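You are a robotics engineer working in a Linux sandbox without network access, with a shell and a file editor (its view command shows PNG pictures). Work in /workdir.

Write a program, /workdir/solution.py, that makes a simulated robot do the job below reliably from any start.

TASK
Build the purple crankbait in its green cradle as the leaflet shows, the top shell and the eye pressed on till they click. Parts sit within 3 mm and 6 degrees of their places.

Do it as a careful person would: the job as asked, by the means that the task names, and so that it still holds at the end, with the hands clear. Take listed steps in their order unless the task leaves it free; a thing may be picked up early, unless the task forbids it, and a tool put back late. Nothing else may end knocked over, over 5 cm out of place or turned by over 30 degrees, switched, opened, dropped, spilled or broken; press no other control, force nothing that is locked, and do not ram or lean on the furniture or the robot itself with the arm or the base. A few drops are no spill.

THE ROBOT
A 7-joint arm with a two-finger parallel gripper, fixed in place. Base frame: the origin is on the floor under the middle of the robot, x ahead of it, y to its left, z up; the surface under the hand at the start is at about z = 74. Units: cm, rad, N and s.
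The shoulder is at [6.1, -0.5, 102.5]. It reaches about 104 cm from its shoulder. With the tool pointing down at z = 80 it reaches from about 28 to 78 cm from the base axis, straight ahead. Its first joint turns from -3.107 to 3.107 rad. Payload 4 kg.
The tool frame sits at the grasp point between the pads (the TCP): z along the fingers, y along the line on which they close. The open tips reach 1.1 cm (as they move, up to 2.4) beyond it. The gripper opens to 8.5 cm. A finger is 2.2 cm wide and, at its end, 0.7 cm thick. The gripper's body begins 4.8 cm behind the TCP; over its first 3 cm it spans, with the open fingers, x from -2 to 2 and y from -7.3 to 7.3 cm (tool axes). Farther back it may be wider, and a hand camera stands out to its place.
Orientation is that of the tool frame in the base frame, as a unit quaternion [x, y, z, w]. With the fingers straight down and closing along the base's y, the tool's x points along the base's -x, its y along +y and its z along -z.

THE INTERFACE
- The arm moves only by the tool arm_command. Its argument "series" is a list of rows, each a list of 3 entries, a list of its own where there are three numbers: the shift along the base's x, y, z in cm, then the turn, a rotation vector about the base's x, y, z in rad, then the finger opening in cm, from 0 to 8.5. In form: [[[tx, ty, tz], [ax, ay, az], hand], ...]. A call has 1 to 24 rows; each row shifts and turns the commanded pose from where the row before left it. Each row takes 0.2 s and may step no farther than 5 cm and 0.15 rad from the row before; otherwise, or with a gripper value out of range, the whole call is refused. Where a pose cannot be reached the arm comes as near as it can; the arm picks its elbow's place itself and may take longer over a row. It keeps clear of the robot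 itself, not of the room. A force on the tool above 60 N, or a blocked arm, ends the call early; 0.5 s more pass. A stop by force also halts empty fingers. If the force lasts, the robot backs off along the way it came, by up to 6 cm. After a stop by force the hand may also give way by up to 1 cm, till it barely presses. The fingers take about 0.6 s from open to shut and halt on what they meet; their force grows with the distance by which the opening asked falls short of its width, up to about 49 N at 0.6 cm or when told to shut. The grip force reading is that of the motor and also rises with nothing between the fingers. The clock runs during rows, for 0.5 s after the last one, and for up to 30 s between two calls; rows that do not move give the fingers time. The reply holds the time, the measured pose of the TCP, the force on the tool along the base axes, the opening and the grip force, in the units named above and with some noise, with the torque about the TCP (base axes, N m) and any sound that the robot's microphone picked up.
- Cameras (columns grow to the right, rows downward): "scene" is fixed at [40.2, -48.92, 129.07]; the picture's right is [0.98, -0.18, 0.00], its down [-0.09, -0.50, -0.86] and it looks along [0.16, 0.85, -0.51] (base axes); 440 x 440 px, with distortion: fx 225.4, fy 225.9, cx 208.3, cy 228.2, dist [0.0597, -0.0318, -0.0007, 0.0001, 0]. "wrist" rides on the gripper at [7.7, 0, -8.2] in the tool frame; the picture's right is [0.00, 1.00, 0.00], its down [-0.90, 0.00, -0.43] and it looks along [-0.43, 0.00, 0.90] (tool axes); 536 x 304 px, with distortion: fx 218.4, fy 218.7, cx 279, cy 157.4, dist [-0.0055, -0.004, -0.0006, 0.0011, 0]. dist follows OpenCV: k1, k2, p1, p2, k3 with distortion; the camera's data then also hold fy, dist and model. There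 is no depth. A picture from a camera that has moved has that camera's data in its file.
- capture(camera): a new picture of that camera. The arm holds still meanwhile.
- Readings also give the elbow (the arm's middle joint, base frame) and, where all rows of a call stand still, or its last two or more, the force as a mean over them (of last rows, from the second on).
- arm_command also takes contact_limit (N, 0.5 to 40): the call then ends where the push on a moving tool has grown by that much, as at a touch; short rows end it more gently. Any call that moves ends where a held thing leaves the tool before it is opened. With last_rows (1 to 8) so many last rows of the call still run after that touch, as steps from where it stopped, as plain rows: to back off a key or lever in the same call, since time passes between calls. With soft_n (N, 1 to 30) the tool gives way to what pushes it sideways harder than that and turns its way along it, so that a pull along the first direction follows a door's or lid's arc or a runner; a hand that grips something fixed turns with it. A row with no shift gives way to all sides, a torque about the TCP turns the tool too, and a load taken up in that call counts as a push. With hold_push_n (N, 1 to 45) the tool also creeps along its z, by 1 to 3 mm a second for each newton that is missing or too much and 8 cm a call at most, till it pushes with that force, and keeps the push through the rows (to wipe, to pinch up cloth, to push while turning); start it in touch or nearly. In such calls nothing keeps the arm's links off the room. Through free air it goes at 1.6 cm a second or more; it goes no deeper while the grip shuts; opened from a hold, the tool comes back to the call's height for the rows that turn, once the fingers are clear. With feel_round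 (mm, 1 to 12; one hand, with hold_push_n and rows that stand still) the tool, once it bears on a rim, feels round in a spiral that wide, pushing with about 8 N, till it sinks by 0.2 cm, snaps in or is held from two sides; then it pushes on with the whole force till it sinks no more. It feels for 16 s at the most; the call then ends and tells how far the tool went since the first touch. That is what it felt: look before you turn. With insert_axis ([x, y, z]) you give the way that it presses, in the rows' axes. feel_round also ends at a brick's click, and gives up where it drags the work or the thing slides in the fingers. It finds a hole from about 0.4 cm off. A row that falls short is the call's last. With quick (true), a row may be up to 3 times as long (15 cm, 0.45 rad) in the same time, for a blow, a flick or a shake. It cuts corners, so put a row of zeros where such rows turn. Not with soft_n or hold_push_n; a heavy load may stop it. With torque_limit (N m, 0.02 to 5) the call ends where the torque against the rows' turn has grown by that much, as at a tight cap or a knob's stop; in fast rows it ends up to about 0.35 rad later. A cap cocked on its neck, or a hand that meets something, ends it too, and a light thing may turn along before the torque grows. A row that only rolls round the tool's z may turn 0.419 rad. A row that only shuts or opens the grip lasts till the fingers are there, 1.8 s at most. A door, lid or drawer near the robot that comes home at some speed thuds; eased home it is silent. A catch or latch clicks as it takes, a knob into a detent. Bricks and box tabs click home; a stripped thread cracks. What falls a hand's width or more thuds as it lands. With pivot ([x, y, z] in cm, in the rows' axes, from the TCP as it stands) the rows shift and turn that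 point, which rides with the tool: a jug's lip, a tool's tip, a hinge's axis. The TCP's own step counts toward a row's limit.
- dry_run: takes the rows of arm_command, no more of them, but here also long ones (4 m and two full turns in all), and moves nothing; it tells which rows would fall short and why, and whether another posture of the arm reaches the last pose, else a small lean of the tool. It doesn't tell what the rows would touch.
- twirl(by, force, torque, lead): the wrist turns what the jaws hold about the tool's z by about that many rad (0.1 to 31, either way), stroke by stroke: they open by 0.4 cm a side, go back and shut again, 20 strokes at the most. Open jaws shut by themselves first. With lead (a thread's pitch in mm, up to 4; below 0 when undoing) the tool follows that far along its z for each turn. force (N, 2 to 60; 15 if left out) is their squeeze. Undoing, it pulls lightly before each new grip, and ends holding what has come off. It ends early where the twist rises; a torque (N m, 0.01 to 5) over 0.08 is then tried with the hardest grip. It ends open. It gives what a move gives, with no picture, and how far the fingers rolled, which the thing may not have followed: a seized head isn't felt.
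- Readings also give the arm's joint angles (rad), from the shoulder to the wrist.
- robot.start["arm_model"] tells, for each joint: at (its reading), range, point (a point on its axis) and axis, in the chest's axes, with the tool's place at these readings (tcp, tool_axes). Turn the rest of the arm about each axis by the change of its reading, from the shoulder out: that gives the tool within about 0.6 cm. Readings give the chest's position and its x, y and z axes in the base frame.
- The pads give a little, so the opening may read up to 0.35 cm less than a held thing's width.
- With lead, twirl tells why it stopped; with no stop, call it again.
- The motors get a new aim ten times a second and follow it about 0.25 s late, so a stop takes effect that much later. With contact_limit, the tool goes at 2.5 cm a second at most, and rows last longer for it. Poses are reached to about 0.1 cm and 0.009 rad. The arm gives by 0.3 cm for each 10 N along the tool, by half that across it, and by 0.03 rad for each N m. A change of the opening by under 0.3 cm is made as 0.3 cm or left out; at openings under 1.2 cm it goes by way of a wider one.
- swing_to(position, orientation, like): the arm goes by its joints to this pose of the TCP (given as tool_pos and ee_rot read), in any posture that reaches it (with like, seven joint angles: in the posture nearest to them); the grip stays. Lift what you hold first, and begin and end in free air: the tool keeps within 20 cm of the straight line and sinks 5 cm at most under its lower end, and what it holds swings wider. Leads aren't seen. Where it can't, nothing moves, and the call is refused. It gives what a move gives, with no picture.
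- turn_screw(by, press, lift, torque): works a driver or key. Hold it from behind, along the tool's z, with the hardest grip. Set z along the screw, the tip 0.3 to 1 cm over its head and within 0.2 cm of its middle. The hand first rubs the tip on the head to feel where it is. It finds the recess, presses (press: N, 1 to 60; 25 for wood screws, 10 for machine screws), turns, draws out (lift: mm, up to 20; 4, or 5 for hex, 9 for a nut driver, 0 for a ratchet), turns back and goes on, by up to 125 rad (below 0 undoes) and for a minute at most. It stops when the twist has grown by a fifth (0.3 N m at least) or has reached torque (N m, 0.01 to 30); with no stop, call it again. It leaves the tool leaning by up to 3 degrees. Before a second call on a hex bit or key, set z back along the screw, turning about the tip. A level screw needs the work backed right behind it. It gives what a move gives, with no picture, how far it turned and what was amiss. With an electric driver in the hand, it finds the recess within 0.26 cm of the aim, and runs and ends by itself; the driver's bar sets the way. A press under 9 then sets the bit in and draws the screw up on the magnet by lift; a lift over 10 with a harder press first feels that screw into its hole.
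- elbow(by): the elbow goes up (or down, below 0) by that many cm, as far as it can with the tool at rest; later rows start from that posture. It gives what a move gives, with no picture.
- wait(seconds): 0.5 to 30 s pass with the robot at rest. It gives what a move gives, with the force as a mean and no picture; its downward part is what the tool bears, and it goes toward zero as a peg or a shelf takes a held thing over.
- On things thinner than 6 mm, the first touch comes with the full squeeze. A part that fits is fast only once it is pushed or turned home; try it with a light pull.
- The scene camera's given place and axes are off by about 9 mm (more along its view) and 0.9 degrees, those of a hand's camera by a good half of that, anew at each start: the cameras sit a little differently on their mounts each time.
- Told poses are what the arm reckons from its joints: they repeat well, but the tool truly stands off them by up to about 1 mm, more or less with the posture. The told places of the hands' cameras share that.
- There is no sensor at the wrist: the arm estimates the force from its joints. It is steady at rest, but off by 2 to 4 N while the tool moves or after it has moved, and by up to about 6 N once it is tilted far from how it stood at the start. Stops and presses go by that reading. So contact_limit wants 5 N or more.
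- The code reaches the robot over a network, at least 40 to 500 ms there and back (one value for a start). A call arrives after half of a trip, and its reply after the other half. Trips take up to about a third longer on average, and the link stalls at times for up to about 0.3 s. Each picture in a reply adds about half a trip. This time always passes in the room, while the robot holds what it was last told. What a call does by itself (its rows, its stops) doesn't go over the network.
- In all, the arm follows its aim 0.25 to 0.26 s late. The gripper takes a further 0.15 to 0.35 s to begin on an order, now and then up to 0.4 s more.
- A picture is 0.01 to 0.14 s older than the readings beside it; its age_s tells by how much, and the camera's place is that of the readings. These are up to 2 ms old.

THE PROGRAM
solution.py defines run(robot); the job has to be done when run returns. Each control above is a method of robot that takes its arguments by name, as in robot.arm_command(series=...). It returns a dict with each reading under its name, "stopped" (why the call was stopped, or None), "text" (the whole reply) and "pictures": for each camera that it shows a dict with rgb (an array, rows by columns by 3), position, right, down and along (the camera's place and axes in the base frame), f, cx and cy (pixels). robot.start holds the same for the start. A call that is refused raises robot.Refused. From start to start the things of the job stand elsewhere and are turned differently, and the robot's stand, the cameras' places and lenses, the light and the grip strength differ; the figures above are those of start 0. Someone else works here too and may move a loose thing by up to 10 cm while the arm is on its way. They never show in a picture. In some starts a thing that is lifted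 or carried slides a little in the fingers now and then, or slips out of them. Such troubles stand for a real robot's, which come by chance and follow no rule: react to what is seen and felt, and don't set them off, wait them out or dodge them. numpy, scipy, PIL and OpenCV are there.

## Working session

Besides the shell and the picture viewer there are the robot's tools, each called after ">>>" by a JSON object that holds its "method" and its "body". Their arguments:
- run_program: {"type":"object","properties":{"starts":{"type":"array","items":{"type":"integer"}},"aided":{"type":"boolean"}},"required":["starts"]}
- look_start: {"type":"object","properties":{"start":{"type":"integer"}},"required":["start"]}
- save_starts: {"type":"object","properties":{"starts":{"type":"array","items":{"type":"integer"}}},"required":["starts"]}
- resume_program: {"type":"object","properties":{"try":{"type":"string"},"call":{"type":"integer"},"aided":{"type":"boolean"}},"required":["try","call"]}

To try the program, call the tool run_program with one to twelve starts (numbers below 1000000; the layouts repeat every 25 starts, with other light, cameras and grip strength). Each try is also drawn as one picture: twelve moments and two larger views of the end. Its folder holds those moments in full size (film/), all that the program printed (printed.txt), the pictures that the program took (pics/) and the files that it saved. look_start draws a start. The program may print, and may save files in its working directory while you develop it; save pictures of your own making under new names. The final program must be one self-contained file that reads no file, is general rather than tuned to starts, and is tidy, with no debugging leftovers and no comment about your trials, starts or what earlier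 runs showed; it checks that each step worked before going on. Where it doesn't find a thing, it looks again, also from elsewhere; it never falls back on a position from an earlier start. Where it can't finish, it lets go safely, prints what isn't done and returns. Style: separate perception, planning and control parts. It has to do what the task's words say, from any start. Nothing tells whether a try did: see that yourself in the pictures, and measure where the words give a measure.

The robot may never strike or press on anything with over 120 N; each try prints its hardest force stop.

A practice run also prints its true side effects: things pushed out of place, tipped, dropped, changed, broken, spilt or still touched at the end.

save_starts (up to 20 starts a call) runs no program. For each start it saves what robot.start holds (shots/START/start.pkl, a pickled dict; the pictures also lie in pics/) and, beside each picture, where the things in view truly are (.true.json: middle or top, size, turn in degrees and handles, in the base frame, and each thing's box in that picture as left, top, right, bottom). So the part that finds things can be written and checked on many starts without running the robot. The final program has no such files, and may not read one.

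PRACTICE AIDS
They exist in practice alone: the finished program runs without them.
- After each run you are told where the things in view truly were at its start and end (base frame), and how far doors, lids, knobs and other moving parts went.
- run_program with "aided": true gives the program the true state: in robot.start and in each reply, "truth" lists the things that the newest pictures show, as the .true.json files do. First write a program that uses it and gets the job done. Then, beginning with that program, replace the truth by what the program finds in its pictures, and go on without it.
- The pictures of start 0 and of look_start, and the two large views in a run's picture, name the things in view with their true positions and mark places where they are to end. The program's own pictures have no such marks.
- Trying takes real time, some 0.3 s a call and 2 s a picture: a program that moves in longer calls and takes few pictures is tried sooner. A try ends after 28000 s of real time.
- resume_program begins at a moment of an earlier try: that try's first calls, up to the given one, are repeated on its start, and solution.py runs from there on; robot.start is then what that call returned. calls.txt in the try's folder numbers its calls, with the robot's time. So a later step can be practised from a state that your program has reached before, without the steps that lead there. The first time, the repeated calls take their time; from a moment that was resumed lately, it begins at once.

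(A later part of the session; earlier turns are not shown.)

>>> {"method": "run_program", "body": {"starts": [112,113,114,115,116,117,118,119,120,121,122,123]}}

```text
start 112: the program ran to its end; ended at 1627 s after 938 calls; force stops 0; side effects: none; picture: runs/037_start112/film.png
truly, at the start (base frame, cm): lure cradle middle [34.7, -56.1, 75.2], turned -83.0 degrees; open lure shell middle [68.7, -53.9, 76.5], turned -19.0 degrees; rattle ball middle [13.8, -56.6, 76.5], turned -89.0 degrees; rattle ball middle [3.8, -56.7, 76.5], turned -89.0 degrees; lead ballast middle [14.0, -68.8, 76.7], turned -89.0 degrees; lead ballast middle [9.0, -68.8, 76.7], turned -89.0 degrees; brass swivel middle [13.9, -62.1, 76.5], turned -89.0 degrees; brass swivel middle [8.9, -62.2, 76.5], turned -89.0 degrees; brass swivel middle [3.9, -62.3, 76.5], turned -89.0 degrees; diving lip middle [2.5, -70.2, 77.2], turned -89.0 degrees; top lure shell middle [65.2, -68.0, 76.4], turned -51.0 degrees; crankbait eye middle [-0.2, -59.0, 76.3], turned -179.0 degrees
truly, at the end (base frame, cm): lure cradle middle [34.7, -56.1, 75.2], turned -83.0 degrees; open lure shell middle [34.6, -56.3, 76.7], turned -82.0 degrees; rattle ball middle [35.1, -52.9, 77.2], turned -79.0 degrees; rattle ball middle [35.5, -54.8, 77.2], turned -75.0 degrees; rattle ball middle [35.8, -56.7, 77.2], turned -78.0 degrees; lead ballast middle [32.7, -53.1, 77.2], turned -81.0 degrees; lead ballast middle [33.6, -57.8, 77.2], turned -82.0 degrees; brass swivel middle [33.5, -48.2, 77.2], turned 99.0 degrees; brass swivel middle [32.1, -55.6, 77.2], turned -172.0 degrees; brass swivel middle [35.9, -64.3, 77.2], turned -81.0 degrees; diving lip middle [26.8, -37.8,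 74.1], turned 126.0 degrees; top lure shell middle [53.0, -34.2, 74.7], turned -53.0 degrees; crankbait eye middle [-0.1, -59.0, 76.3], turned -179.0 degrees; fittings board middle [8.0, -63.9, 75.2], turned -179.0 degrees
Trouble: the part slipped out of the fingers
Trouble: the open shell is not where it was
Trouble: the part slipped out of the fingers
Trouble: the part slipped out of the fingers
Trouble: the fingers shut to 5.27 cm on a part 6.40 cm wide
Trouble: the part slipped out of the fingers
Trouble: the part slipped out of the fingers
Trouble: the diving lip cannot be brought into its seat
Not done: one diving lip is not in its seat; one eye is not in its seat; the top shell is not pressed on; the eye is not pressed in.

start 113: the program ran to its end; ended at 1127 s after 460 calls; force stops 0; side effects: none; picture: runs/037_start113/film.png
truly, at the start (base frame, cm): lure cradle middle [38.5, 57.3, 75.2], turned 126.0 degrees; open lure shell middle [8.7, 81.9, 76.6], turned 70.0 degrees; rattle ball middle [48.2, 38.8, 76.5], turned 36.0 degrees; rattle ball middle [51.1, 34.8, 76.5], turned 36.0 degrees; rattle ball middle [54.1, 30.7, 76.5], turned 36.0 degrees; lead ballast middle [58.1, 45.9, 76.7], turned 36.0 degrees; brass swivel middle [52.7, 42.0, 76.5], turned 36.0 degrees; brass swivel middle [55.6, 38.0, 76.5], turned 36.0 degrees; diving lip middle [65.8, 37.3, 77.2], turned 36.0 degrees; top lure shell middle [22.5, 83.5, 76.5], turned -71.0 degrees; crankbait eye middle [58.2, 28.7, 76.3], turned -54.0 degrees; fittings board middle [57.6, 38.1, 75.2], turned -54.0 degrees
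truly, at the end (base frame, cm): lure cradle middle [38.6, 57.3, 75.2], turned 126.0 degrees; brass swivel middle [43.3, 50.9, 77.2], turned -54.0 degrees; brass swivel middle [41.1, 58.0, 77.2], turned 37.0 degrees; brass swivel middle [33.8, 64.2, 77.2], turned 127.0 degrees; diving lip middle [45.6, 52.9, 77.2], turned -10.0 degrees; top lure shell middle [38.6, 57.6, 77.9], turned 126.0 degrees; crankbait eye middle [42.1, 52.5, 78.6], turned 37.0 degrees; fittings board middle [57.6, 38.2, 75.2], turned -54.0 degrees; crankbait leaflet middle [58.3, 78.1, 87.3], turned -45.0 degrees; shell board middle [17.8, 81.9, 75.3], turned -71.0 degrees
The crankbait is built.

start 114: the program ran to its end; ended at 1012 s after 461 calls; force stops 0; side effects: none; picture: runs/037_start114/film.png
truly, at the start (base frame, cm): lure cradle middle [62.2, -0.4, 75.2], turned -77.0 degrees; open lure shell middle [51.5, 37.8, 76.1], turned -111.0 degrees; rattle ball middle [48.7, -23.6, 76.5], turned 0.0 degrees; rattle ball middle [48.6, -28.6, 76.5], turned 0.0 degrees; rattle ball middle [48.6, -33.6, 76.5], turned 0.0 degrees; lead ballast middle [60.9, -23.7, 76.7], turned 0.0 degrees; lead ballast middle [60.8, -28.7, 76.7], turned 0.0 degrees; brass swivel middle [54.2, -23.7, 76.5], turned 0.0 degrees; brass swivel middle [54.2, -28.7, 76.5], turned 0.0 degrees; brass swivel middle [54.1, -33.7, 76.5], turned 0.0 degrees; diving lip middle [62.0, -35.2, 77.2], turned 0.0 degrees; top lure shell middle [65.4, 28.3, 76.5], turned -94.0 degrees; crankbait eye middle [50.8, -37.6, 76.3], turned -90.0 degrees; fittings board middle [55.8, -29.7, 75.2], turned -90.0 degrees; crankbait leaflet middle [83.6, 0.4, 87.3], turned -90.0 degrees
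truly, at the end (base frame, cm): lure cradle middle [62.2, -0.4, 75.2], turned -77.0 degrees; open lure shell middle [62.4, -0.2, 76.7], turned -77.0 degrees; brass swivel middle [60.7, 7.8, 77.2], turned 103.0 degrees; brass swivel middle [59.9, 0.4, 77.2], turned -167.0 degrees; diving lip middle [57.7, 6.8, 77.2], turned 148.0 degrees; top lure shell middle [62.4, -0.2, 77.9], turned -77.0 degrees; crankbait eye middle [61.2, 5.8, 78.6], turned -167.0 degrees; crankbait leaflet middle [83.6, 0.4, 87.3], turned -90.0 degrees; shell board middle [60.4, 28.6, 75.3], turned -94.0 degrees; fittings board middle [55.8, -29.7, 75.2], turned -90.0 degrees
The crankbait is built.

start 115: the program ran to its end; ended at 1300 s after 743 calls; force stops 0; side effects: none; picture: runs/037_start115/film.png
truly, at the start (base frame, cm): lure cradle middle [57.8, -10.0, 75.2], turned -105.0 degrees; open lure shell middle [61.2, 28.6, 76.5], turned -89.0 degrees; rattle ball middle [52.4, -31.4, 76.5], turned -6.0 degrees; rattle ball middle [51.9, -36.3, 76.5], turned -6.0 degrees; lead ballast middle [64.5, -32.6, 76.7], turned -6.0 degrees; lead ballast middle [64.0, -37.6, 76.7], turned -6.0 degrees; brass swivel middle [57.9, -31.9, 76.5], turned -6.0 degrees; brass swivel middle [57.4, -36.9, 76.5], turned -6.0 degrees; brass swivel middle [56.8, -41.9, 76.5], turned -6.0 degrees; diving lip middle [64.5, -44.2, 77.2], turned -6.0 degrees; top lure shell middle [69.8, 23.7, 76.5], turned -98.0 degrees; shell board middle [69.4, 23.7, 75.3], turned -99.0 degrees
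truly, at the end (base frame, cm): lure cradle middle [57.8, -10.0, 75.2], turned -105.0 degrees; open lure shell middle [57.8, -10.0, 76.7], turned -105.0 degrees; rattle ball middle [59.8, -7.0, 77.2], turned 74.0 degrees; rattle ball middle [59.4, -8.9, 77.2], turned 75.0 degrees; rattle ball middle [58.8, -10.9, 77.2], turned 74.0 degrees; lead ballast middle [57.6, -6.3, 77.2], turned 75.0 degrees; lead ballast middle [56.3, -10.9, 77.2], turned 75.0 degrees; brass swivel middle [55.9, -8.3, 77.2], turned 165.0 degrees; brass swivel middle [55.7, -17.9, 77.2], turned -105.0 degrees; diving lip middle [40.5, -19.3, 74.1], turned -171.0 degrees; top lure shell middle [69.8, 23.7, 76.5], turned -98.0 degrees; crankbait eye middle [53.1, -45.5, 76.3], turned -96.0 degrees; fittings board middle [58.9, -38.1, 75.2], turned -96.0 degrees
Trouble: the part slipped out of the fingers
Trouble: the part slipped out of the fingers
Trouble: the part slipped out of the fingers
Trouble: the part slipped out of the fingers
Trouble: the diving lip cannot be brought into its seat
Not done: one diving lip is not in its seat; one eye is not in its seat; the top shell is not pressed on; the eye is not pressed in.

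start 116: the program ran to its end; ended at 1086 s after 403 calls; force stops 0; side effects: none; picture: runs/037_start116/film.png
truly, at the start (base frame, cm): lure cradle middle [55.0, -0.2, 75.2], turned -179.0 degrees; open lure shell middle [62.8, 21.3, 76.5], turned 28.0 degrees; rattle ball middle [54.3, -36.1, 76.5], turned 17.0 degrees; lead ballast middle [63.1, -22.9, 76.7], turned 17.0 degrees; lead ballast middle [64.5, -27.7, 76.7], turned 17.0 degrees; brass swivel middle [56.7, -24.9, 76.5], turned 17.0 degrees; brass swivel middle [58.1, -29.7, 76.5], turned 17.0 degrees; brass swivel middle [59.6, -34.4, 76.5], turned 17.0 degrees; diving lip middle [67.6, -33.6, 77.2], turned 17.0 degrees; top lure shell middle [70.1, 33.8, 76.3], turned -165.0 degrees; crankbait eye middle [57.6, -39.2, 76.3], turned -73.0 degrees; shell board middle [70.6, 27.6, 75.3], turned -85.0 degrees; crankbait leaflet middle [86.5, -6.0, 87.3], turned -90.0 degrees
truly, at the end (base frame, cm): lure cradle middle [55.0, -0.2, 75.2], turned -179.0 degrees; open lure shell middle [55.1, -0.1, 76.7], turned -180.0 degrees; brass swivel middle [63.3, -0.2, 77.2], turned 1.0 degrees; brass swivel middle [56.2, 2.2, 77.2], turned 90.0 degrees; brass swivel middle [46.9, -0.2, 77.2], turned -179.0 degrees; diving lip middle [62.9, 2.8, 77.2], turned 46.0 degrees; top lure shell middle [55.1, -0.1, 77.9], turned -180.0 degrees; crankbait eye middle [61.3, -0.3, 78.6], turned -89.0 degrees; crankbait leaflet middle [86.5, -6.0, 87.3], turned -90.0 degrees; shell board middle [70.6, 27.6, 75.3], turned -85.0 degrees; fittings board middle [60.0, -30.1, 75.2], turned -73.0 degrees
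The crankbait is built.

start 117: the program ran to its end; ended at 1072 s after 435 calls; force stops 0; side effects: none; picture: runs/037_start117/film.png
truly, at the start (base frame, cm): lure cradle middle [27.9, -61.4, 75.2], turned -88.0 degrees; open lure shell middle [58.6, -50.7, 76.4], turned 141.0 degrees; rattle ball middle [14.9, -56.0, 76.5], turned -93.0 degrees; rattle ball middle [9.9, -55.8, 76.5], turned -93.0 degrees; rattle ball middle [4.9, -55.6, 76.5], turned -93.0 degrees; lead ballast middle [14.4, -68.2, 76.7], turned -93.0 degrees; lead ballast middle [9.4, -68.0, 76.7], turned -93.0 degrees; brass swivel middle [14.7, -61.5, 76.5], turned -93.0 degrees; brass swivel middle [9.7, -61.3, 76.5], turned -93.0 degrees; brass swivel middle [4.7, -61.1, 76.5], turned -93.0 degrees; diving lip middle [2.8, -68.9, 77.2], turned -93.0 degrees; top lure shell middle [59.2, -66.4, 76.5], turned -174.0 degrees; crankbait eye middle [0.8, -57.6, 76.3], turned 177.0 degrees; fittings board middle [8.6, -62.9, 75.2], turned 177.0 degrees
truly, at the end (base frame, cm): lure cradle middle [27.9, -61.4, 75.2], turned -88.0 degrees; open lure shell middle [28.0, -61.6, 76.7], turned -88.0 degrees; brass swivel middle [27.8, -53.4, 77.2], turned 91.0 degrees; brass swivel middle [25.6, -60.7, 77.2], turned -177.0 degrees; brass swivel middle [28.3, -69.7, 77.2], turned -87.0 degrees; diving lip middle [24.7, -53.9, 77.2], turned 138.0 degrees; top lure shell middle [28.0, -61.6, 77.9], turned -87.0 degrees; crankbait eye middle [27.9, -55.4, 78.6], turned -177.0 degrees; fittings board middle [8.6, -62.9, 75.2], turned 177.0 degrees; crankbait leaflet middle [34.0, -86.5, 87.3], turned 180.0 degrees; shell board middle [56.5, -60.3, 75.3], turned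 -173.0 degrees
The crankbait is built.

start 118: the program ran to its end; ended at 1042 s after 392 calls; force stops 0; side effects: none; picture: runs/037_start118/film.png
truly, at the start (base frame, cm): lure cradle middle [62.5, 6.5, 75.2], turned 2.0 degrees; open lure shell middle [50.2, 22.6, 76.1], turned -162.0 degrees; rattle ball middle [54.0, -14.7, 76.5], turned -1.0 degrees; rattle ball middle [53.9, -19.7, 76.5], turned -1.0 degrees; rattle ball middle [53.7, -24.7, 76.5], turned -1.0 degrees; lead ballast middle [66.2, -15.0, 76.7], turned -1.0 degrees; lead ballast middle [66.1, -20.0, 76.7], turned -1.0 degrees; brass swivel middle [59.5, -14.9, 76.5], turned -1.0 degrees; brass swivel middle [59.4, -19.9, 76.5], turned -1.0 degrees; brass swivel middle [59.3, -24.9, 76.5], turned -1.0 degrees; diving lip middle [67.1, -26.6, 77.2], turned -1.0 degrees; top lure shell middle [61.9, 33.4, 76.5], turned -69.0 degrees; crankbait eye middle [55.8, -28.8, 76.3], turned -91.0 degrees; fittings board middle [61.0, -20.9, 75.2], turned -91.0 degrees; crankbait leaflet middle [86.8, 2.9, 87.3], turned -90.0 degrees
truly, at the end (base frame, cm): lure cradle middle [62.5, 6.5, 75.2], turned 2.0 degrees; open lure shell middle [62.7, 6.6, 76.7], turned 2.0 degrees; brass swivel middle [54.4, 6.5, 77.2], turned -178.0 degrees; brass swivel middle [61.7, 4.3, 77.2], turned -88.0 degrees; diving lip middle [54.8, 3.4, 77.2], turned -133.0 degrees; top lure shell middle [62.7, 6.6, 77.9], turned 2.0 degrees; crankbait eye middle [56.5, 6.6, 78.6], turned -71.0 degrees; crankbait leaflet middle [86.8, 2.9, 87.3], turned -90.0 degrees; shell board middle [57.2, 31.6, 75.3], turned -69.0 degrees; fittings board middle [61.0, -20.9, 75.2], turned -91.0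 degrees
The crankbait is built.

start 119: the program ran to its end; ended at 953 s after 408 calls; force stops 0; side effects: none; picture: runs/037_start119/film.png
truly, at the start (base frame, cm): lure cradle middle [49.2, -43.5, 75.2], turned -135.0 degrees; open lure shell middle [67.1, -16.1, 76.6], turned 108.0 degrees; rattle ball middle [21.0, -62.3, 76.5], turned -37.0 degrees; lead ballast middle [36.7, -61.7, 76.7], turned -37.0 degrees; lead ballast middle [33.7, -65.7, 76.7], turned -37.0 degrees; brass swivel middle [31.4, -57.7, 76.5], turned -37.0 degrees; brass swivel middle [28.4, -61.6, 76.5], turned -37.0 degrees; brass swivel middle [25.4, -65.6, 76.5], turned -37.0 degrees; diving lip middle [30.8, -71.6, 77.2], turned -37.0 degrees; top lure shell middle [72.7, -29.0, 76.5], turned -129.0 degrees; crankbait eye middle [20.3, -66.8, 76.3], turned -127.0 degrees; shell board middle [68.8, -25.8, 75.3], turned -129.0 degrees
truly, at the end (base frame, cm): lure cradle middle [49.2, -43.5, 75.2], turned -135.0 degrees; brass swivel middle [55.3, -37.9, 77.2], turned 45.0 degrees; brass swivel middle [48.4, -41.2, 77.2], turned 135.0 degrees; diving lip middle [52.8, -35.9, 77.2], turned 91.0 degrees; top lure shell middle [49.3, -43.6, 77.9], turned -135.0 degrees; crankbait eye middle [53.9, -39.3, 78.6], turned -45.0 degrees; crankbait leaflet middle [68.9, -60.5, 87.3], turned -134.0 degrees; shell board middle [68.8, -25.8, 75.3], turned -129.0 degrees; fittings board middle [29.1, -63.4, 75.2], turned -127.0 degrees
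The crankbait is built.

start 120: the program ran to its end; ended at 1666 s after 769 calls; force stops 0; side effects: none; picture: runs/037_start120/film.png
truly, at the start (base frame, cm): lure cradle middle [38.8, -47.9, 75.2], turned 166.0 degrees; open lure shell middle [56.0, -16.3, 76.1], turned -20.0 degrees; rattle ball middle [18.7, -56.4, 76.5], turned -42.0 degrees; rattle ball middle [15.3, -60.1, 76.5], turned -42.0 degrees; rattle ball middle [11.9, -63.8, 76.5], turned -42.0 degrees; lead ballast middle [27.7, -64.6, 76.7], turned -42.0 degrees; lead ballast middle [24.3, -68.3, 76.7], turned -42.0 degrees; brass swivel middle [22.8, -60.1, 76.5], turned -42.0 degrees; brass swivel middle [19.4, -63.8, 76.5], turned -42.0 degrees; brass swivel middle [16.0, -67.5, 76.5], turned -42.0 degrees; diving lip middle [20.8, -73.9, 77.2], turned -42.0 degrees; top lure shell middle [62.0, -31.7, 76.5], turned -143.0 degrees; crankbait eye middle [10.9, -68.2, 76.3], turned -132.0 degrees; fittings board middle [19.9, -65.7, 75.2], turned -132.0 degrees
truly, at the end (base frame, cm): lure cradle middle [38.8, -47.9, 75.2], turned 166.0 degrees; open lure shell middle [39.0, -47.8, 76.7], turned 166.0 degrees; brass swivel middle [47.0, -50.1, 77.2], turned -15.0 degrees; brass swivel middle [40.6, -45.9, 77.2], turned 76.0 degrees; diving lip middle [47.4, -47.0, 77.2], turned 30.0 degrees; top lure shell middle [39.0, -47.8, 77.9], turned 166.0 degrees; crankbait eye middle [45.0, -49.6, 78.6], turned -80.0 degrees; crankbait leaflet middle [60.8, -68.3, 87.3], turned -137.0 degrees; shell board middle [56.3, -27.6, 75.3], turned -133.0 degrees; fittings board middle [19.9, -65.7, 75.2], turned -132.0 degrees
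Trouble: the part slipped out of the fingers
Trouble: the fingers shut to 0.68 cm on a part 1.10 cm wide
Trouble: the top shell cannot be gripped
The crankbait is built.

start 121: the program ran to its end; ended at 944 s after 424 calls; force stops 0; side effects: none; picture: runs/037_start121/film.png
truly, at the start (base frame, cm): lure cradle middle [55.7, -4.8, 75.2], turned -116.0 degrees; open lure shell middle [58.2, 24.1, 76.7], turned -93.0 degrees; rattle ball middle [47.7, -28.6, 76.5], turned 8.0 degrees; rattle ball middle [48.4, -33.5, 76.5], turned 8.0 degrees; rattle ball middle [49.2, -38.5, 76.5], turned 8.0 degrees; lead ballast middle [59.8, -26.8, 76.7], turned 8.0 degrees; lead ballast middle [60.5, -31.7, 76.7], turned 8.0 degrees; brass swivel middle [53.2, -27.8, 76.5], turned 8.0 degrees; brass swivel middle [53.9, -32.7, 76.5], turned 8.0 degrees; brass swivel middle [54.6, -37.7, 76.5], turned 8.0 degrees; diving lip middle [62.6, -38.0, 77.2], turned 8.0 degrees; top lure shell middle [67.7, 23.6, 76.5], turned -93.0 degrees; crankbait eye middle [51.9, -42.1, 76.3], turned -82.0 degrees; fittings board middle [55.7, -33.5, 75.2], turned -82.0 degrees
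truly, at the end (base frame, cm): lure cradle middle [55.7, -4.8, 75.2], turned -116.0 degrees; brass swivel middle [59.7, 2.6, 77.2], turned 64.0 degrees; brass swivel middle [54.3, -2.7, 77.2], turned 154.0 degrees; diving lip middle [56.8, 3.6, 77.2], turned 108.0 degrees; top lure shell middle [55.9, -4.7, 77.9], turned -116.0 degrees; crankbait eye middle [58.8, 0.8, 78.6], turned -26.0 degrees; shell board middle [62.7, 23.9, 75.3], turned -93.0 degrees; crankbait leaflet middle [85.3, -13.0, 87.3], turned -94.0 degrees; fittings board middle [55.7, -33.4, 75.2], turned -82.0 degrees
The crankbait is built.

start 122: the program ran to its end; ended at 1043 s after 398 calls; force stops 0; side effects: none; picture: runs/037_start122/film.png
truly, at the start (base frame, cm): lure cradle middle [60.1, 0.8, 75.2], turned -23.0 degrees; open lure shell middle [51.8, 42.6, 76.1], turned -144.0 degrees; rattle ball middle [51.9, -18.7, 76.5], turned -3.0 degrees; rattle ball middle [51.6, -23.7, 76.5], turned -3.0 degrees; rattle ball middle [51.4, -28.7, 76.5], turned -3.0 degrees; lead ballast middle [64.0, -19.3, 76.7], turned -3.0 degrees; lead ballast middle [63.8, -24.3, 76.7], turned -3.0 degrees; brass swivel middle [57.4, -19.0, 76.5], turned -3.0 degrees; brass swivel middle [57.1, -24.0, 76.5], turned -3.0 degrees; brass swivel middle [56.9, -29.0, 76.5], turned -3.0 degrees; diving lip middle [64.7, -30.9, 77.2], turned -3.0 degrees; top lure shell middle [47.8, 27.0, 75.9], turned 164.0 degrees; crankbait eye middle [53.4, -32.8, 76.3], turned -93.0 degrees; fittings board middle [58.8, -25.1, 75.2], turned -93.0 degrees
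truly, at the end (base frame, cm): lure cradle middle [60.1, 0.8, 75.2], turned -24.0 degrees; open lure shell middle [60.2, 0.9, 76.7], turned -23.0 degrees; brass swivel middle [52.7, 4.4, 77.2], turned 157.0 degrees; brass swivel middle [58.3, -0.8, 77.2], turned -112.0 degrees; brass swivel middle [67.6, -2.3, 77.2], turned -23.0 degrees; diving lip middle [51.7, 1.3, 77.2], turned -158.0 degrees; top lure shell middle [60.2, 0.9, 77.9], turned -23.0 degrees; crankbait eye middle [54.6, 3.5, 78.6], turned -114.0 degrees; crankbait leaflet middle [86.1, 4.7, 87.3], turned -90.0 degrees; shell board middle [57.0, 31.6, 75.3], turned -113.0 degrees; fittings board middle [58.8, -25.0, 75.2], turned -93.0 degrees
The crankbait is built.

start 123: the program ran to its end; ended at 997 s after 433 calls; force stops 0; side effects: none; picture: runs/037_start123/film.png
truly, at the start (base frame, cm): lure cradle middle [41.3, -48.3, 75.2], turned -33.0 degrees; open lure shell middle [68.5, -17.2, 76.5], turned -16.0 degrees; lead ballast middle [31.9, -61.8, 76.7], turned -26.0 degrees; lead ballast middle [29.7, -66.3, 76.7], turned -26.0 degrees; brass swivel middle [25.9, -58.9, 76.5], turned -26.0 degrees; brass swivel middle [23.7, -63.4, 76.5], turned -26.0 degrees; brass swivel middle [21.5, -67.8, 76.5], turned -26.0 degrees; diving lip middle [27.9, -72.7, 77.2], turned -26.0 degrees; top lure shell middle [69.7, -31.7, 76.5], turned -153.0 degrees; crankbait eye middle [16.7, -70.0, 76.3], turned -116.0 degrees; shell board middle [67.4, -27.3, 75.3], turned -153.0 degrees
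truly, at the end (base frame, cm): lure cradle middle [41.3, -48.4, 75.2], turned -33.0 degrees; open lure shell middle [41.4, -48.6, 76.7], turned -33.0 degrees; brass swivel middle [34.6, -44.0, 77.2], turned 146.0 degrees; brass swivel middle [39.3, -50.0, 77.2], turned -123.0 degrees; brass swivel middle [48.2, -53.0, 77.2], turned -34.0 degrees; diving lip middle [33.2, -46.7, 77.2], turned -168.0 degrees; top lure shell middle [41.4, -48.6, 77.9], turned -33.0 degrees; crankbait eye middle [36.3, -45.0, 78.6], turned -123.0 degrees; fittings board middle [24.8, -65.0, 75.2], turned -116.0 degrees; shell board middle [67.4, -27.3, 75.3], turned -153.0 degrees; crankbait leaflet middle [73.8, -59.2, 87.3], turned -131.0 degrees
The crankbait is built.
```

View /workdir/runs/037_start115/film.png

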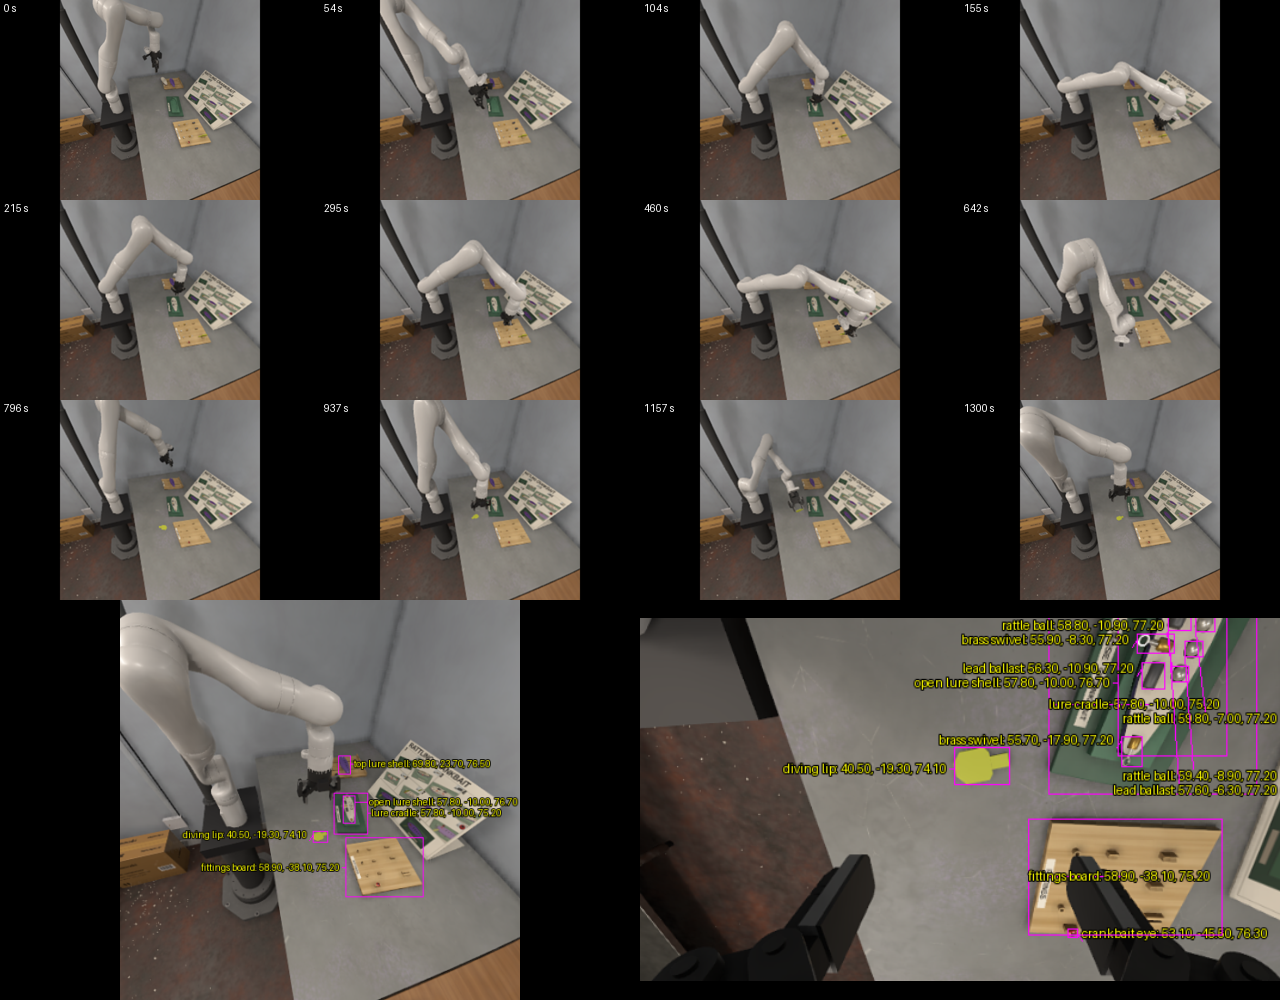

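```bash
cd /workdir && ls runs/037_start115 && ls runs/037_start115/pics | wc -l && head -5 runs/037_start115/calls.txt && cat src/45_plan.py
```

```text
calls.txt
film
film.png
pics
printed.txt
solution.py
290
1 8.0 s swing_to
2 8.0 s capture
3 9.5 s swing_to
4 9.6 s capture
5 9.6 s capture


def grip_pose(tips, width, yaw=0.0, pitch=0.0, roll=0.0):
    """The tool's pose in a thing's frame, the lowest corner of its fingertips level with a point."""
    axes = hand_axes(yaw, pitch, roll)
    sag = FINGER_HALF_WIDTH * abs(axes[2, 0]) + width / 2 * abs(axes[2, 1])
    return Pose(tips + sag * Z - tip_reach(width) * axes[:, 2], axes)


def lowest_tip(tool, gap):
    return tool(box((-FINGER_HALF_WIDTH, FINGER_HALF_WIDTH), (0,), (tip_reach(gap),)))[:, 2].min()


def pitch_of(axes):
    return np.arctan2(axes[2, 0], -axes[2, 2])


class Grip:
    """A way to take a thing.

    tool: the tool's pose in the thing's frame; span: the room that the fingers need; hold: the
    thing's pose in the tool frame once it is gripped; doubts: how many reasons there are why it
    may fail; goal: the pose to which the thing is brought.
    """

    def __init__(self, cost, tool, width, span, hold=None, doubts=0, slack=0.0):
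        self.cost, self.tool, self.width, self.span, self.doubts = cost + 25 * doubts, tool, width, span, doubts
        self.hold, self.slack, self.goal = hold or tool.inverse(), slack, None


def cheapest(grips):
    return min(grips, key=lambda grip: grip.cost, default=None)


class Planner:
    """Chooses grips, places and stances that the arm reaches and in which the hand is clear."""

    SPARE_REACH = 0.8
    SPARE_BEND = 0.12
    LEAST_STRETCH = 33
    HOVER = 3.5
    # Fingertip heights in a shell's frame: for seating it, for just moving it, and the highest that holds.
    SHELL_TIPS = {OPEN_SHELL: (-0.6, -1.0, -0.1), TOP_SHELL: (0.0, -0.4, 0.5)}

    def __init__(self, kinematics, site):
        self.kinematics, self.site = kinematics, site

    def reaches(self, tool):
        kinematics = self.kinematics
        return (min(kinematics.spare_reach(tool.shifted(z * Z)) for z in (0, self.HOVER)) > self.SPARE_REACH
                and kinematics.stretch(tool) > self.LEAST_STRETCH
                and kinematics.spare_bend(tool.shifted(2 * self.HOVER * Z)) > self.SPARE_BEND)

    def strain(self, tool):
        return (abs(self.kinematics.twist(tool)) / np.pi) ** 3 if self.reaches(tool) else np.inf

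    def stand_off(self, tool, back=2.0, up=3.5):
        """A stance from which the hand camera sees what lies at a tool pose."""
        return self.kinematics.within_reach(tool.shifted(Z * up - back * direction(tool.yaw)))

    def stand_aside(self, tool):
        """A stance beside a tool pose, from which the camera sees past a held shell."""
        side = min((tool.R[:, 1], -tool.R[:, 1]), key=lambda side: self.kinematics.radius(tool.p + side))
        return self.stand_off(tool.shifted(6 * side), 3)

    def tips_on(self, spot, current):
        """The tool's pose with its shut fingertips on a spot, as upright and as little turned as may be."""
        for pitch in np.arange(0, 41, 4) * DEG:
            options = [spot * grip_pose(np.sign(lean) * direction(yaw), 0, yaw, lean)
                       for yaw in (0, np.pi) for lean in {pitch, -min(pitch, 0.45)}]
            options = [tool for tool in options if self.reaches(tool)]
            if options:
                return min(options, key=current.angle)
        raise Trouble("the lure is out of reach")

    def shell_grips(self, shell, seat):
        """Grips at several places along a shell, the best first; with a seat, upright ones that reach it."""
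        pose, tip_z = self.site.at[shell], self.SHELL_TIPS[shell][seat is None]
        neighbour = self.site.at.get(TOP_SHELL if shell is OPEN_SHELL else OPEN_SHELL)
        if seat is None:
            leans = box(range(-35, 36, 7), range(-25, 51, 5), range(-6, 7, 3))
        else:
            leans = box((0,), range(-6, 7, 2), (0,))
        best = []
        for x in (-2.8, -1.8, -3.8, -0.6, -4.8, 0.6):
            width, options = 2 * half_width(np.clip(-2.2, x - 1, x + 1)), []
            for skew, pitch, roll in leans * DEG:
                span = width / np.cos(skew) + 2 * FINGER_HALF_WIDTH * abs(np.tan(skew))
                for yaw in (skew, skew + np.pi):
                    tool = grip_pose(np.array([x, 0, tip_z]), width, yaw, pitch, roll)
                    cost = self.strain(pose * tool) + (0 if seat is None else self.strain(seat * tool))
                    if np.isfinite(cost):
                        cost += 0.3 * (x + 2.6) ** 2 + 5 * pitch ** 2 + abs(pitch) + 15 * skew ** 2 + 200 * roll ** 2
                        cost += 10 * self._fingers_over(neighbour.inverse() * pose * tool, span)
                        options.append(Grip(cost, tool, width, span))
            best += [cheapest(options)] if options else []
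        return sorted(best, key=lambda grip: grip.cost)

    @staticmethod
    def _fingers_over(tool, span):
        """Whether open fingers, at a pose in a shell's frame, stand over that shell."""
        sides = np.outer((-1, 1), (span / 2 + 0.3, span / 2 + 1.2)).ravel()
        xs, ys, _ = tool(box((-FINGER_HALF_WIDTH, 0, FINGER_HALF_WIDTH), sides, (tip_reach(span),))).T
        return np.any((abs(xs) < 8.6) & (abs(ys) < half_width(xs.clip(-8.3, 8.3)) + 0.1))

    def seating_grip(self, part, seat):
        """The best grip with which a fitting can be put into a seat, or None."""
        kind, pose, lure = part.kind, self.site.pose_of(part), self.site.at[self.site.lure]
        goals = [seat] if kind in (SWIVEL, LIP) else [seat, seat * Pose.level(0, 0, 0, np.pi)]
        best = None
        for grip in self._clear_grips(part, kind.pinches[:1], kind.alike(pose) if part.astray else [pose]):
            if best is not None and grip.cost > best.cost:
                break
            tool = grip.hold.inverse()
            pitch, entered = pitch_of(tool.R), kind.depth + lowest_tip(tool, grip.width)
            if not -26 * DEG < pitch < 46 * DEG or entered < 0.08:
                continue
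            grip.goal = min(goals, key=lambda goal: self.strain(lure * goal * tool))
            grip.cost += self.strain(lure * grip.goal * tool) + 3 * (kind is LIP and tool.R[0, 0] > 0)
            grip.cost += 5 * abs(pitch) + 25 * max(0, min(0.4, 0.4 * kind.depth) - entered)
            if grip.cost < (np.inf if best is None else best.cost):
                best = grip
        return best

    def turning_grip(self, part):
        """The grip, or None, with which a fitting can be set down most nearly upright; its goal is that turn."""
        pitches = np.arange(-42, 60.1, 0.5) * DEG
        hands = np.array([hand_axes(0, pitch) for pitch in pitches])
        grips = self._clear_grips(part, part.kind.pinches, part.kind.alike(part.astray))
        for grip in grips:
            tips = box((-FINGER_HALF_WIDTH, FINGER_HALF_WIDTH), (0,), (tip_reach(grip.width),))
            fall = (hands[:, 2] @ grip.hold(part.kind.cloud).T).min(1) - (hands[:, 2] @ tips.T).min(1)
            lean = np.arccos((hands[:, 2] @ grip.hold.R[:, 2]).clip(-1, 1))
            costs = np.where(lean < 73 * DEG, 30 * lean, 90) + 25 * fall.clip(0) + 6 * (pitches - 10 * DEG) ** 2
            grip.cost, grip.goal = grip.cost + costs.min(), Pose(R=hands[costs.argmin()] @ grip.hold.R)
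        return cheapest(grips)

    def moving_grip(self, part):
        """Any grip, or None, with which a fitting can be taken out of a tight place; its goal is no turn."""
        grip = cheapest(self._clear_grips(part, part.kind.rough_pinches(part.astray), [part.astray]))
        if grip is not None:
            grip.goal = Pose(R=part.astray.R)
        return grip

    def _clear_grips(self, part, pinches, poses):
        """All grips for which the hand has room, the best first, on a fitting taken to lie in any of some poses."""
        solids = self.site.obstacles(but=part)
        reliefs = [Relief(solids, poses[0].p, 20).grown(by) for by in (0, 0.25, 0.6)]
        return sorted((grip for pinch in pinches for pose in poses for grip in self._grips(part, pinch, pose, reliefs)),
                      key=lambda grip: grip.cost)

    def _grips(self, part, pinch, pose, reliefs):
        centre, line, width = pose(pinch.centre), pose.R @ pinch.line, pinch.width
        offsets, shortfalls, spans = box(np.arange(-0.9, 0.91, 0.225), (0, 0.1, 0.2), (width + 1.3, width + 0.7)).T
        shifts = np.c_[offsets, np.zeros(len(offsets)), pinch.bite - shortfalls - tip_reach(width)]
        fingers, shut = (np.array([fingertip_sweep(least, span) for span in spans]) + shifts[:, None]
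                         for least in (width, width - pinch.slack))
        drawbacks = 2.5 * offsets ** 2 + 12 * shortfalls + (spans.max() - spans) + 2 * pinch.slack
        failures = sum(pose.distance(tried) < 0.6 and abs(line @ tried.R[:, 1]) > 0.9 for tried in part.failed_grips)
        to_part = self.site.pose_of(part).inverse()
        for axes in self._hands_along(line):
            middle = Pose(centre - tip_reach(width) * axes[:, 2], axes)
            cost = self.strain(middle) + 5 * abs(pitch_of(axes)) + 5 * abs(axes[2, 1])
            if not np.isfinite(cost):
                continue
            cost += 8 * (part.astray is not None and self.site.overhangs_leaflet(centre, middle(HAND_BODY)))
            room, wide_room, body_room = (relief.clearance(centre + points @ axes.T) for relief, points
                                          in zip(reliefs, (fingers, fingers, HAND_BODY + shifts[:, None])))
            held_up = np.maximum(0, 0.1 - room)
            # The fingers follow a part that turns only where they cannot shut on something else.
            follow = reliefs[0].clearance(centre + shut @ axes.T) > -0.3
            doubts = failures + np.sum([wide_room < room.clip(None, 0) - 0.05, shortfalls + held_up > 0.22, ~follow], 0)
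            for k in np.flatnonzero((room > -0.1) & (body_room > 0.5)):
                tool = Pose(centre + axes @ shifts[k], axes)
                yield Grip(cost + drawbacks[k] + 10 * held_up[k], to_part * tool, width, spans[k],
                           tool.inverse() * pose, doubts[k], pinch.slack * follow[k])

    @staticmethod
    def _hands_along(line):
        """Tool axes that close along a line, if that is level enough."""
        if abs(line[2]) > 0.42:
            return []
        return [hand_axes(heading(side) + np.pi / 2, pitch * DEG, -np.arcsin(side[2]))
                for side in (line, -line) for pitch in [*range(-40, 61, 4), 66]]

    def bare_spot(self, view, near, tool):
        """A level pose on the table, seen to be bare, at which a tool pose in its frame is easily reached."""
        azimuth = self.kinematics.azimuth(view.tool.p)
        relief = Relief(self.site.obstacles(), view.tool.p, 70, 0.2).grown(1.5)
        patch = box(np.arange(-10.5, 10.6, 0.5), np.arange(-6.5, 6.6, 0.5), (0,))

        def cost(spot):
            pixels = view.project(spot(patch))[None]
            bare = view.shows(pixels) & (sample(view.likeness("table"), pixels) > 0.5)
            bare &= relief.under(spot(patch)) <= TABLE
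            there = spot * tool
            return self.strain(there) + 0.3 * there.angle(near) + 0.02 * there.distance(near) + np.sqrt(np.sum(~bare))

        return min((Pose.level(*self.kinematics.place(azimuth + aside, radius, TABLE), azimuth + yaw * DEG)
                    for aside, radius, yaw in box(np.arange(-0.4, 0.41, 0.1), range(38, 66, 4), range(0, 360, 30))),
                   key=cost)
```

```bash
cd /workdir && cat src/37_parts.py; grep -n "LIP" src/20_shapes.py
```

```text
def placed(points, origins, axes):
    """Points of a shape at many poses at once."""
    return origins[:, None] + points @ np.swapaxes(axes, -1, -2)


def some_of(points, count):
    return points[np.linspace(0, len(points) - 1, count).astype(int)]


class Feature(Silhouette):
    """A convex piece of a fitting: it has a colour inside and a contour that stands out from any ground.

    It counts in views whose way to the camera has an upward part within the range "seen".
    """

    def __init__(self, cloud, colour, channel, weight, bright=True, seen=(-1, 1)):
        super().__init__(cloud, channel, bright, np.clip(0.09 * np.ptp(cloud, axis=0).max(), 0.1, 0.25))
        self.colour, self.weight, self.seen = colour, weight, seen
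        self.core = 0.3 * cloud.mean(0) + 0.7 * some_of(cloud, 16)

    def coloured(self, view, origins, axes):
        """For each pose, how far the inside has its colour, and whether it is in view."""
        pixels = view.project(placed(self.core, origins, axes))
        share = sample(view.likeness(self.colour), pixels).mean(1)
        return np.minimum(1.5 * share, 0.7 + 0.3 * share), view.shows(pixels).mean(1) > 0.7

    def outlined(self, view, origins, axes, typical):
        """For each pose, how far the picture has edges along the contour."""
        eye = typical.inverse()(view.camera.p)
        if not self.seen[0] <= unit(eye)[2] <= self.seen[1]:
            return 0
        points, tangents, to_dark = self.seen_from(eye)
        _, along, normals = view.project_edge(typical, points, tangents, to_dark)
        pixels = view.project(placed(points, origins, axes))
        du, dv = (sample(image, pixels) for image in view.slopes())
        across, lengthwise = (du * d[:, :1] + dv * d[:, 1:] for d in (normals, along))
        if self.channel == "any":
            across, lengthwise = (np.sqrt(np.mean(d ** 2, -1) + 4 * np.var(d, -1)) for d in (across, lengthwise))
        else:
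            across, lengthwise = -across @ CHANNELS[self.channel], abs(lengthwise @ CHANNELS[self.channel])
        return np.mean((across - lengthwise) / (np.hypot(across, lengthwise) + 0.05), 1)


class ShinyBall(Feature):
    """A ball that is told from round hollows and print by the glint near its middle."""

    def coloured(self, view, origins, axes):
        colour, shown = super().coloured(view, origins, axes)
        size = self.cloud.max() * view.focal[0] / ((origins - view.camera.p) @ view.camera.R[:, 2])
        middle, rim = (sample(view.channel("light"), view.project(origins)[:, None] + size[:, None, None] * spots)
                       for spots in (np.r_[circle(0, 0, 0.15)[::6], circle(0, 0, 0.4)[::3]], circle(0, 0, 0.8)[::2]))
        glint = (middle.max(1) + 10) / (np.quantile(rim, 0.75, axis=1) + 10)
        return colour * (0.4 + 0.6 * ramp(glint, 1.08, 1.3)), shown


class Sighting:
    """A pose at which a fitting may be, with a score from 0 to 1."""

    def __init__(self, score, pose):
        self.score, self.pose = score, pose

    def favoured(self):
        """The same with a higher score, for a pose in which the part is sure to lie still."""
        return Sighting(1.1 * self.score, self.pose)


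def best_first(sightings):
    return sorted(sightings, key=lambda sighting: -sighting.score)


class Pinch:
    """Where fingers can hold a fitting: they shut along a line through a centre, their tips a bite beyond it.

    If the fitting turns between them, it may become narrower by the slack.
    """

    def __init__(self, line, width, bite, centre=(0, 0, 0), slack=0.0):
        self.line, self.width, self.bite, self.centre, self.slack = line, width, bite, centre, slack


class Kind:
    """One kind of fitting.

    pinches: the first is the one with which it is seated; depth: how far it enters its seat;
    axis: the one round which it is symmetric; rests: the ways it may lie, as (lean, headings)
    in degrees; sure: the score above which close views truly show it.
    """

    def __init__(self, name, features, pinches, depth, axis, rests, sure):
        self.name, self.features, self.pinches = name, features, pinches
        self.depth, self.axis, self.sure = depth, axis, sure
        self.cloud = np.vstack([feature.cloud for feature in features])
        self.size = np.ptp(self.cloud, axis=0).max()
        self.rests = [[turn(Z * yaw * DEG) @ turn(lean * DEG) for yaw in yaws] for lean, yaws in rests]

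    def scores(self, views, origins, axes, typical):
        """How well views show the part at each of many poses, all turned much like a typical one."""
        main, *others = self.features
        total, seen = 0, 0
        for view in views:
            colour, shown = main.coloured(view, origins, axes)
            shape = main.weight * main.outlined(view, origins, axes, typical)
            for feature in others:
                trust = 0.3 + 0.7 * feature.coloured(view, origins, axes)[0]
                shape = shape + feature.weight * trust * feature.outlined(view, origins, axes, typical)
            total, seen = total + shown * colour * (0.15 + shape), seen + shown
        return total / np.maximum(seen, 0.6 * len(views))

    def refine(self, views, guess, spread, rounds=9):
        """The best sighting near a guess; spread: shifts along and turns about the base's axes."""
        rng, mean, scatter = np.random.default_rng(0), np.zeros(6), np.eye(6)
        for _ in range(rounds):
            steps = np.vstack([mean, rng.multivariate_normal(mean, scatter, 150)])
            origins, axes = guess.p + (steps * spread)[:, :3], turn((steps * spread)[:, 3:]) @ guess.R
            scores = self.scores(views, origins, axes, Pose(origins[0], axes[0]))
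            best = np.argsort(0.004 * np.sum(steps ** 2, axis=1) - scores)[:15]
            mean, scatter = steps[best].mean(0), 0.3 * scatter + 0.7 * np.cov(steps[best].T)
        return Sighting(scores[0], Pose(origins[0], axes[0]))

    def check(self, views, pose):
        """The sighting of a part that is expected at a pose."""
        return self.refine(views, pose, [0.1, 0.1, 0.03, 0.02, 0.02, 0.05], 6)

    def search(self, views, ground, count=3):
        """The best sightings of a part that rests on any of many points."""
        rough = []
        for rest in self.rests:
            rough += self._resting(views, ground, rest, count)
        level = best_first(self.refine(views, sighting.pose, [0.2, 0.2, 0, 0, 0, 0.2], 6).favoured()
                           for sighting in best_first(rough)[:2 * count + len(self.rests)] if sighting.score > 0.06)
        slack = 0.1 + 0.04 * self.size
        return level + [self.refine(views, sighting.pose, [0.2, 0.2, slack, 0.8 * slack, 0.8 * slack, 0.2])
                        for sighting in level[:4]]

    def _resting(self, views, ground, rest, count):
        """Rough sightings for one way of lying: two headings at each of the best separate places."""
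        origins = ground - Z * (self.cloud @ rest[0].T)[:, 2].min()
        colour = np.max([self.features[0].coloured(view, origins, rest[0])[0] for view in views], 0)
        keep = np.argsort(-colour)[:min(np.count_nonzero(colour > 0.1), 30000)]
        if not len(keep):
            return []
        origins, found = origins[keep], []
        scores = np.array([self.scores(views, origins, axes, Pose(origins.mean(0), axes)) for axes in rest])
        for _ in range(count):
            near = np.linalg.norm(origins - origins[scores.max(0).argmax()], axis=1) < 1.5
            for _ in range(min(2, len(rest))):
                r, k = np.unravel_index(np.where(near, scores, -1).argmax(), scores.shape)
                found.append(Sighting(scores[r, k], Pose(origins[k], rest[r])))
                scores[np.ix_((r + np.arange(-3, 4)) % len(rest), near)] = -1
            scores[:, near] = -1
        return found

    def rough_pinches(self, pose):
        """Pinches from all sides between the outermost points of the part, where these face each other."""
        cloud, lines = pose(self.cloud), [direction(yaw * DEG) for yaw in range(0, 180, 10)]
        narrowest = min(np.ptp(cloud @ line) for line in lines)
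        for line in lines:
            along = cloud @ line
            a, b = cloud[along < along.min() + 0.1].mean(0), cloud[along > along.max() - 0.1].mean(0)
            centre, width = (a + b) / 2, np.ptp(along)
            if np.linalg.norm(np.cross(b - a, line)) < min(1.5, 0.6 * width):
                bite = np.clip(centre[2] - cloud[:, 2].min() - 0.1, 0.2, 0.4)
                yield Pinch(line @ pose.R, width, bite, pose.inverse()(centre), width - narrowest)

    def alike(self, pose):
        """The poses that the part's symmetry makes equal to one, with y as level as it can be."""
        if self.axis is None:
            return [pose, pose.nudged(np.r_[0, 0, 0, np.pi * X])]
        axis = Z if self is BALL else pose.R @ self.axis
        if abs(axis[2]) > 0.95:
            axis, sides = Z * np.sign(axis[2]), [direction(yaw * DEG) for yaw in ROUND]
        else:
            sides = [unit(np.cross(up, axis)) for up in (Z, -Z)]
        own = np.array([self.axis, Y, np.cross(self.axis, Y)])
        return [Pose(pose.p, np.c_[axis, side, np.cross(axis, side)] @ own) for side in sides]


ROUND = range(0, 360, 15)
BALLAST = Kind("ballast", [Feature(BALLAST_BODY, "lead", "any", 1.0)],
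               [Pinch(Y, 1.1, 0.3)], depth=0.55, axis=X, rests=[(0 * Y, ROUND[:12]), (90 * Y, [0])], sure=0.47)
BALL = Kind("rattle ball", [ShinyBall(BALL_BODY, "steel", "any", 0.6), Feature(0.6 * BALL_BODY, "steel", "light", 0.5)],
            [Pinch(Y, 1.2, 0.35)], depth=0.6, axis=Z, rests=[(0 * Y, [0])], sure=0.42)
SWIVEL = Kind("swivel", [Feature(SWIVEL_BARREL, "brass", "yellow", 0.55), Feature(SWIVEL_SHANK, "steel", "any", 0.2),
                         Feature(SWIVEL_RING, "steel", "any", 0.25)],
              [Pinch(Y, 0.9, 0.25)], depth=0.45, axis=X, rests=[(0 * Y, ROUND), (-90 * Y, ROUND[:12:3])], sure=0.4)
LIP = Kind("diving lip", [Feature(LIP_BLADE, "lime", "lime", 0.7), Feature(LIP_TAB, "lime", "lime", 0.3)],
           [Pinch(Y, 0.3, 0.0), Pinch(X, 6.4, 0.2, (-0.7, 0, 0))],
           depth=0.8, axis=None, rests=[(roll * X, ROUND) for roll in (0, 90, 45, -45)], sure=0.45)
EYE = Kind("eye", [Feature(EYE_HEAD, "red", "red", 0.6), Feature(EYE_PEG, "steel", "any", 0.3, seen=(-1, 0.5)),
                   Feature(EYE_PUPIL, "black", "red", 0.3, False, (0.3, 1))],
           [Pinch(Y, 1.3, 0.22, (0, 0, 0.12))], depth=0.6, axis=Z,
           rests=[(0 * Y, [0]), (49 * Y, ROUND), (90 * Y, ROUND), (180 * Y, [0])], sure=0.33)
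GREY_KINDS = (BALLAST, BALL)

# Where the fittings wait on their board, and their seats in the lure, in the leaflet's order.
HOMES = [(kind, Pose.level(*place, np.pi / 2)) for kind, places in
         [(BALLAST, BALLAST_HOMES), (BALL, BALL_HOMES), (SWIVEL, SWIVEL_HOMES), (LIP, LIP_HOMES), (EYE, EYE_HOMES)]
         for place in places]
SEATS = {BALLAST: [Pose.level(x, y, 0) for x, y in BALLAST_POCKETS],
         BALL: [Pose.level(x, y, 0) for x, y in BALL_POCKETS],
         SWIVEL: [Pose.level(x, y, 0, yaw) for x, y, yaw in SWIVEL_POCKETS],
         LIP: [LIP_SLOT * Pose((4.02, 0, 0))],
         EYE: [Pose((*EYE_HOLE, SHELL_DEPTH))]}
84:LIP_SLOT = Pose.level(-5.55, -0.55, 0, -135 * DEG)
95:    + [Outline(LIP_SLOT(at_height(rectangle(0.85, 0, 1.7, 0.4), 0))[:, :2], 0, "pale", False, 0.15, False)])
124:LIP_HOMES, EYE_HOMES = [(5.5, 6.9, 3.2)], [(8, -5, 2.4)]
128:     (LIP_HOMES, (1.2, 2.6), 2.1), (EYE_HOMES, (0.75, 2.0), 2.4)] for x, y, _ in homes]
136:LIP_TAB = box((-3.9, -1.8), (-0.15, 0.15), (-0.8, 0.8))
137:LIP_BLADE = np.vstack([box((x,), (-0.15, 0.15), (-z, z)) for x, z in [(-1.8, 1.3), (-1.35, 2), (1.5, 2), (2.5, 0.8)]])
```

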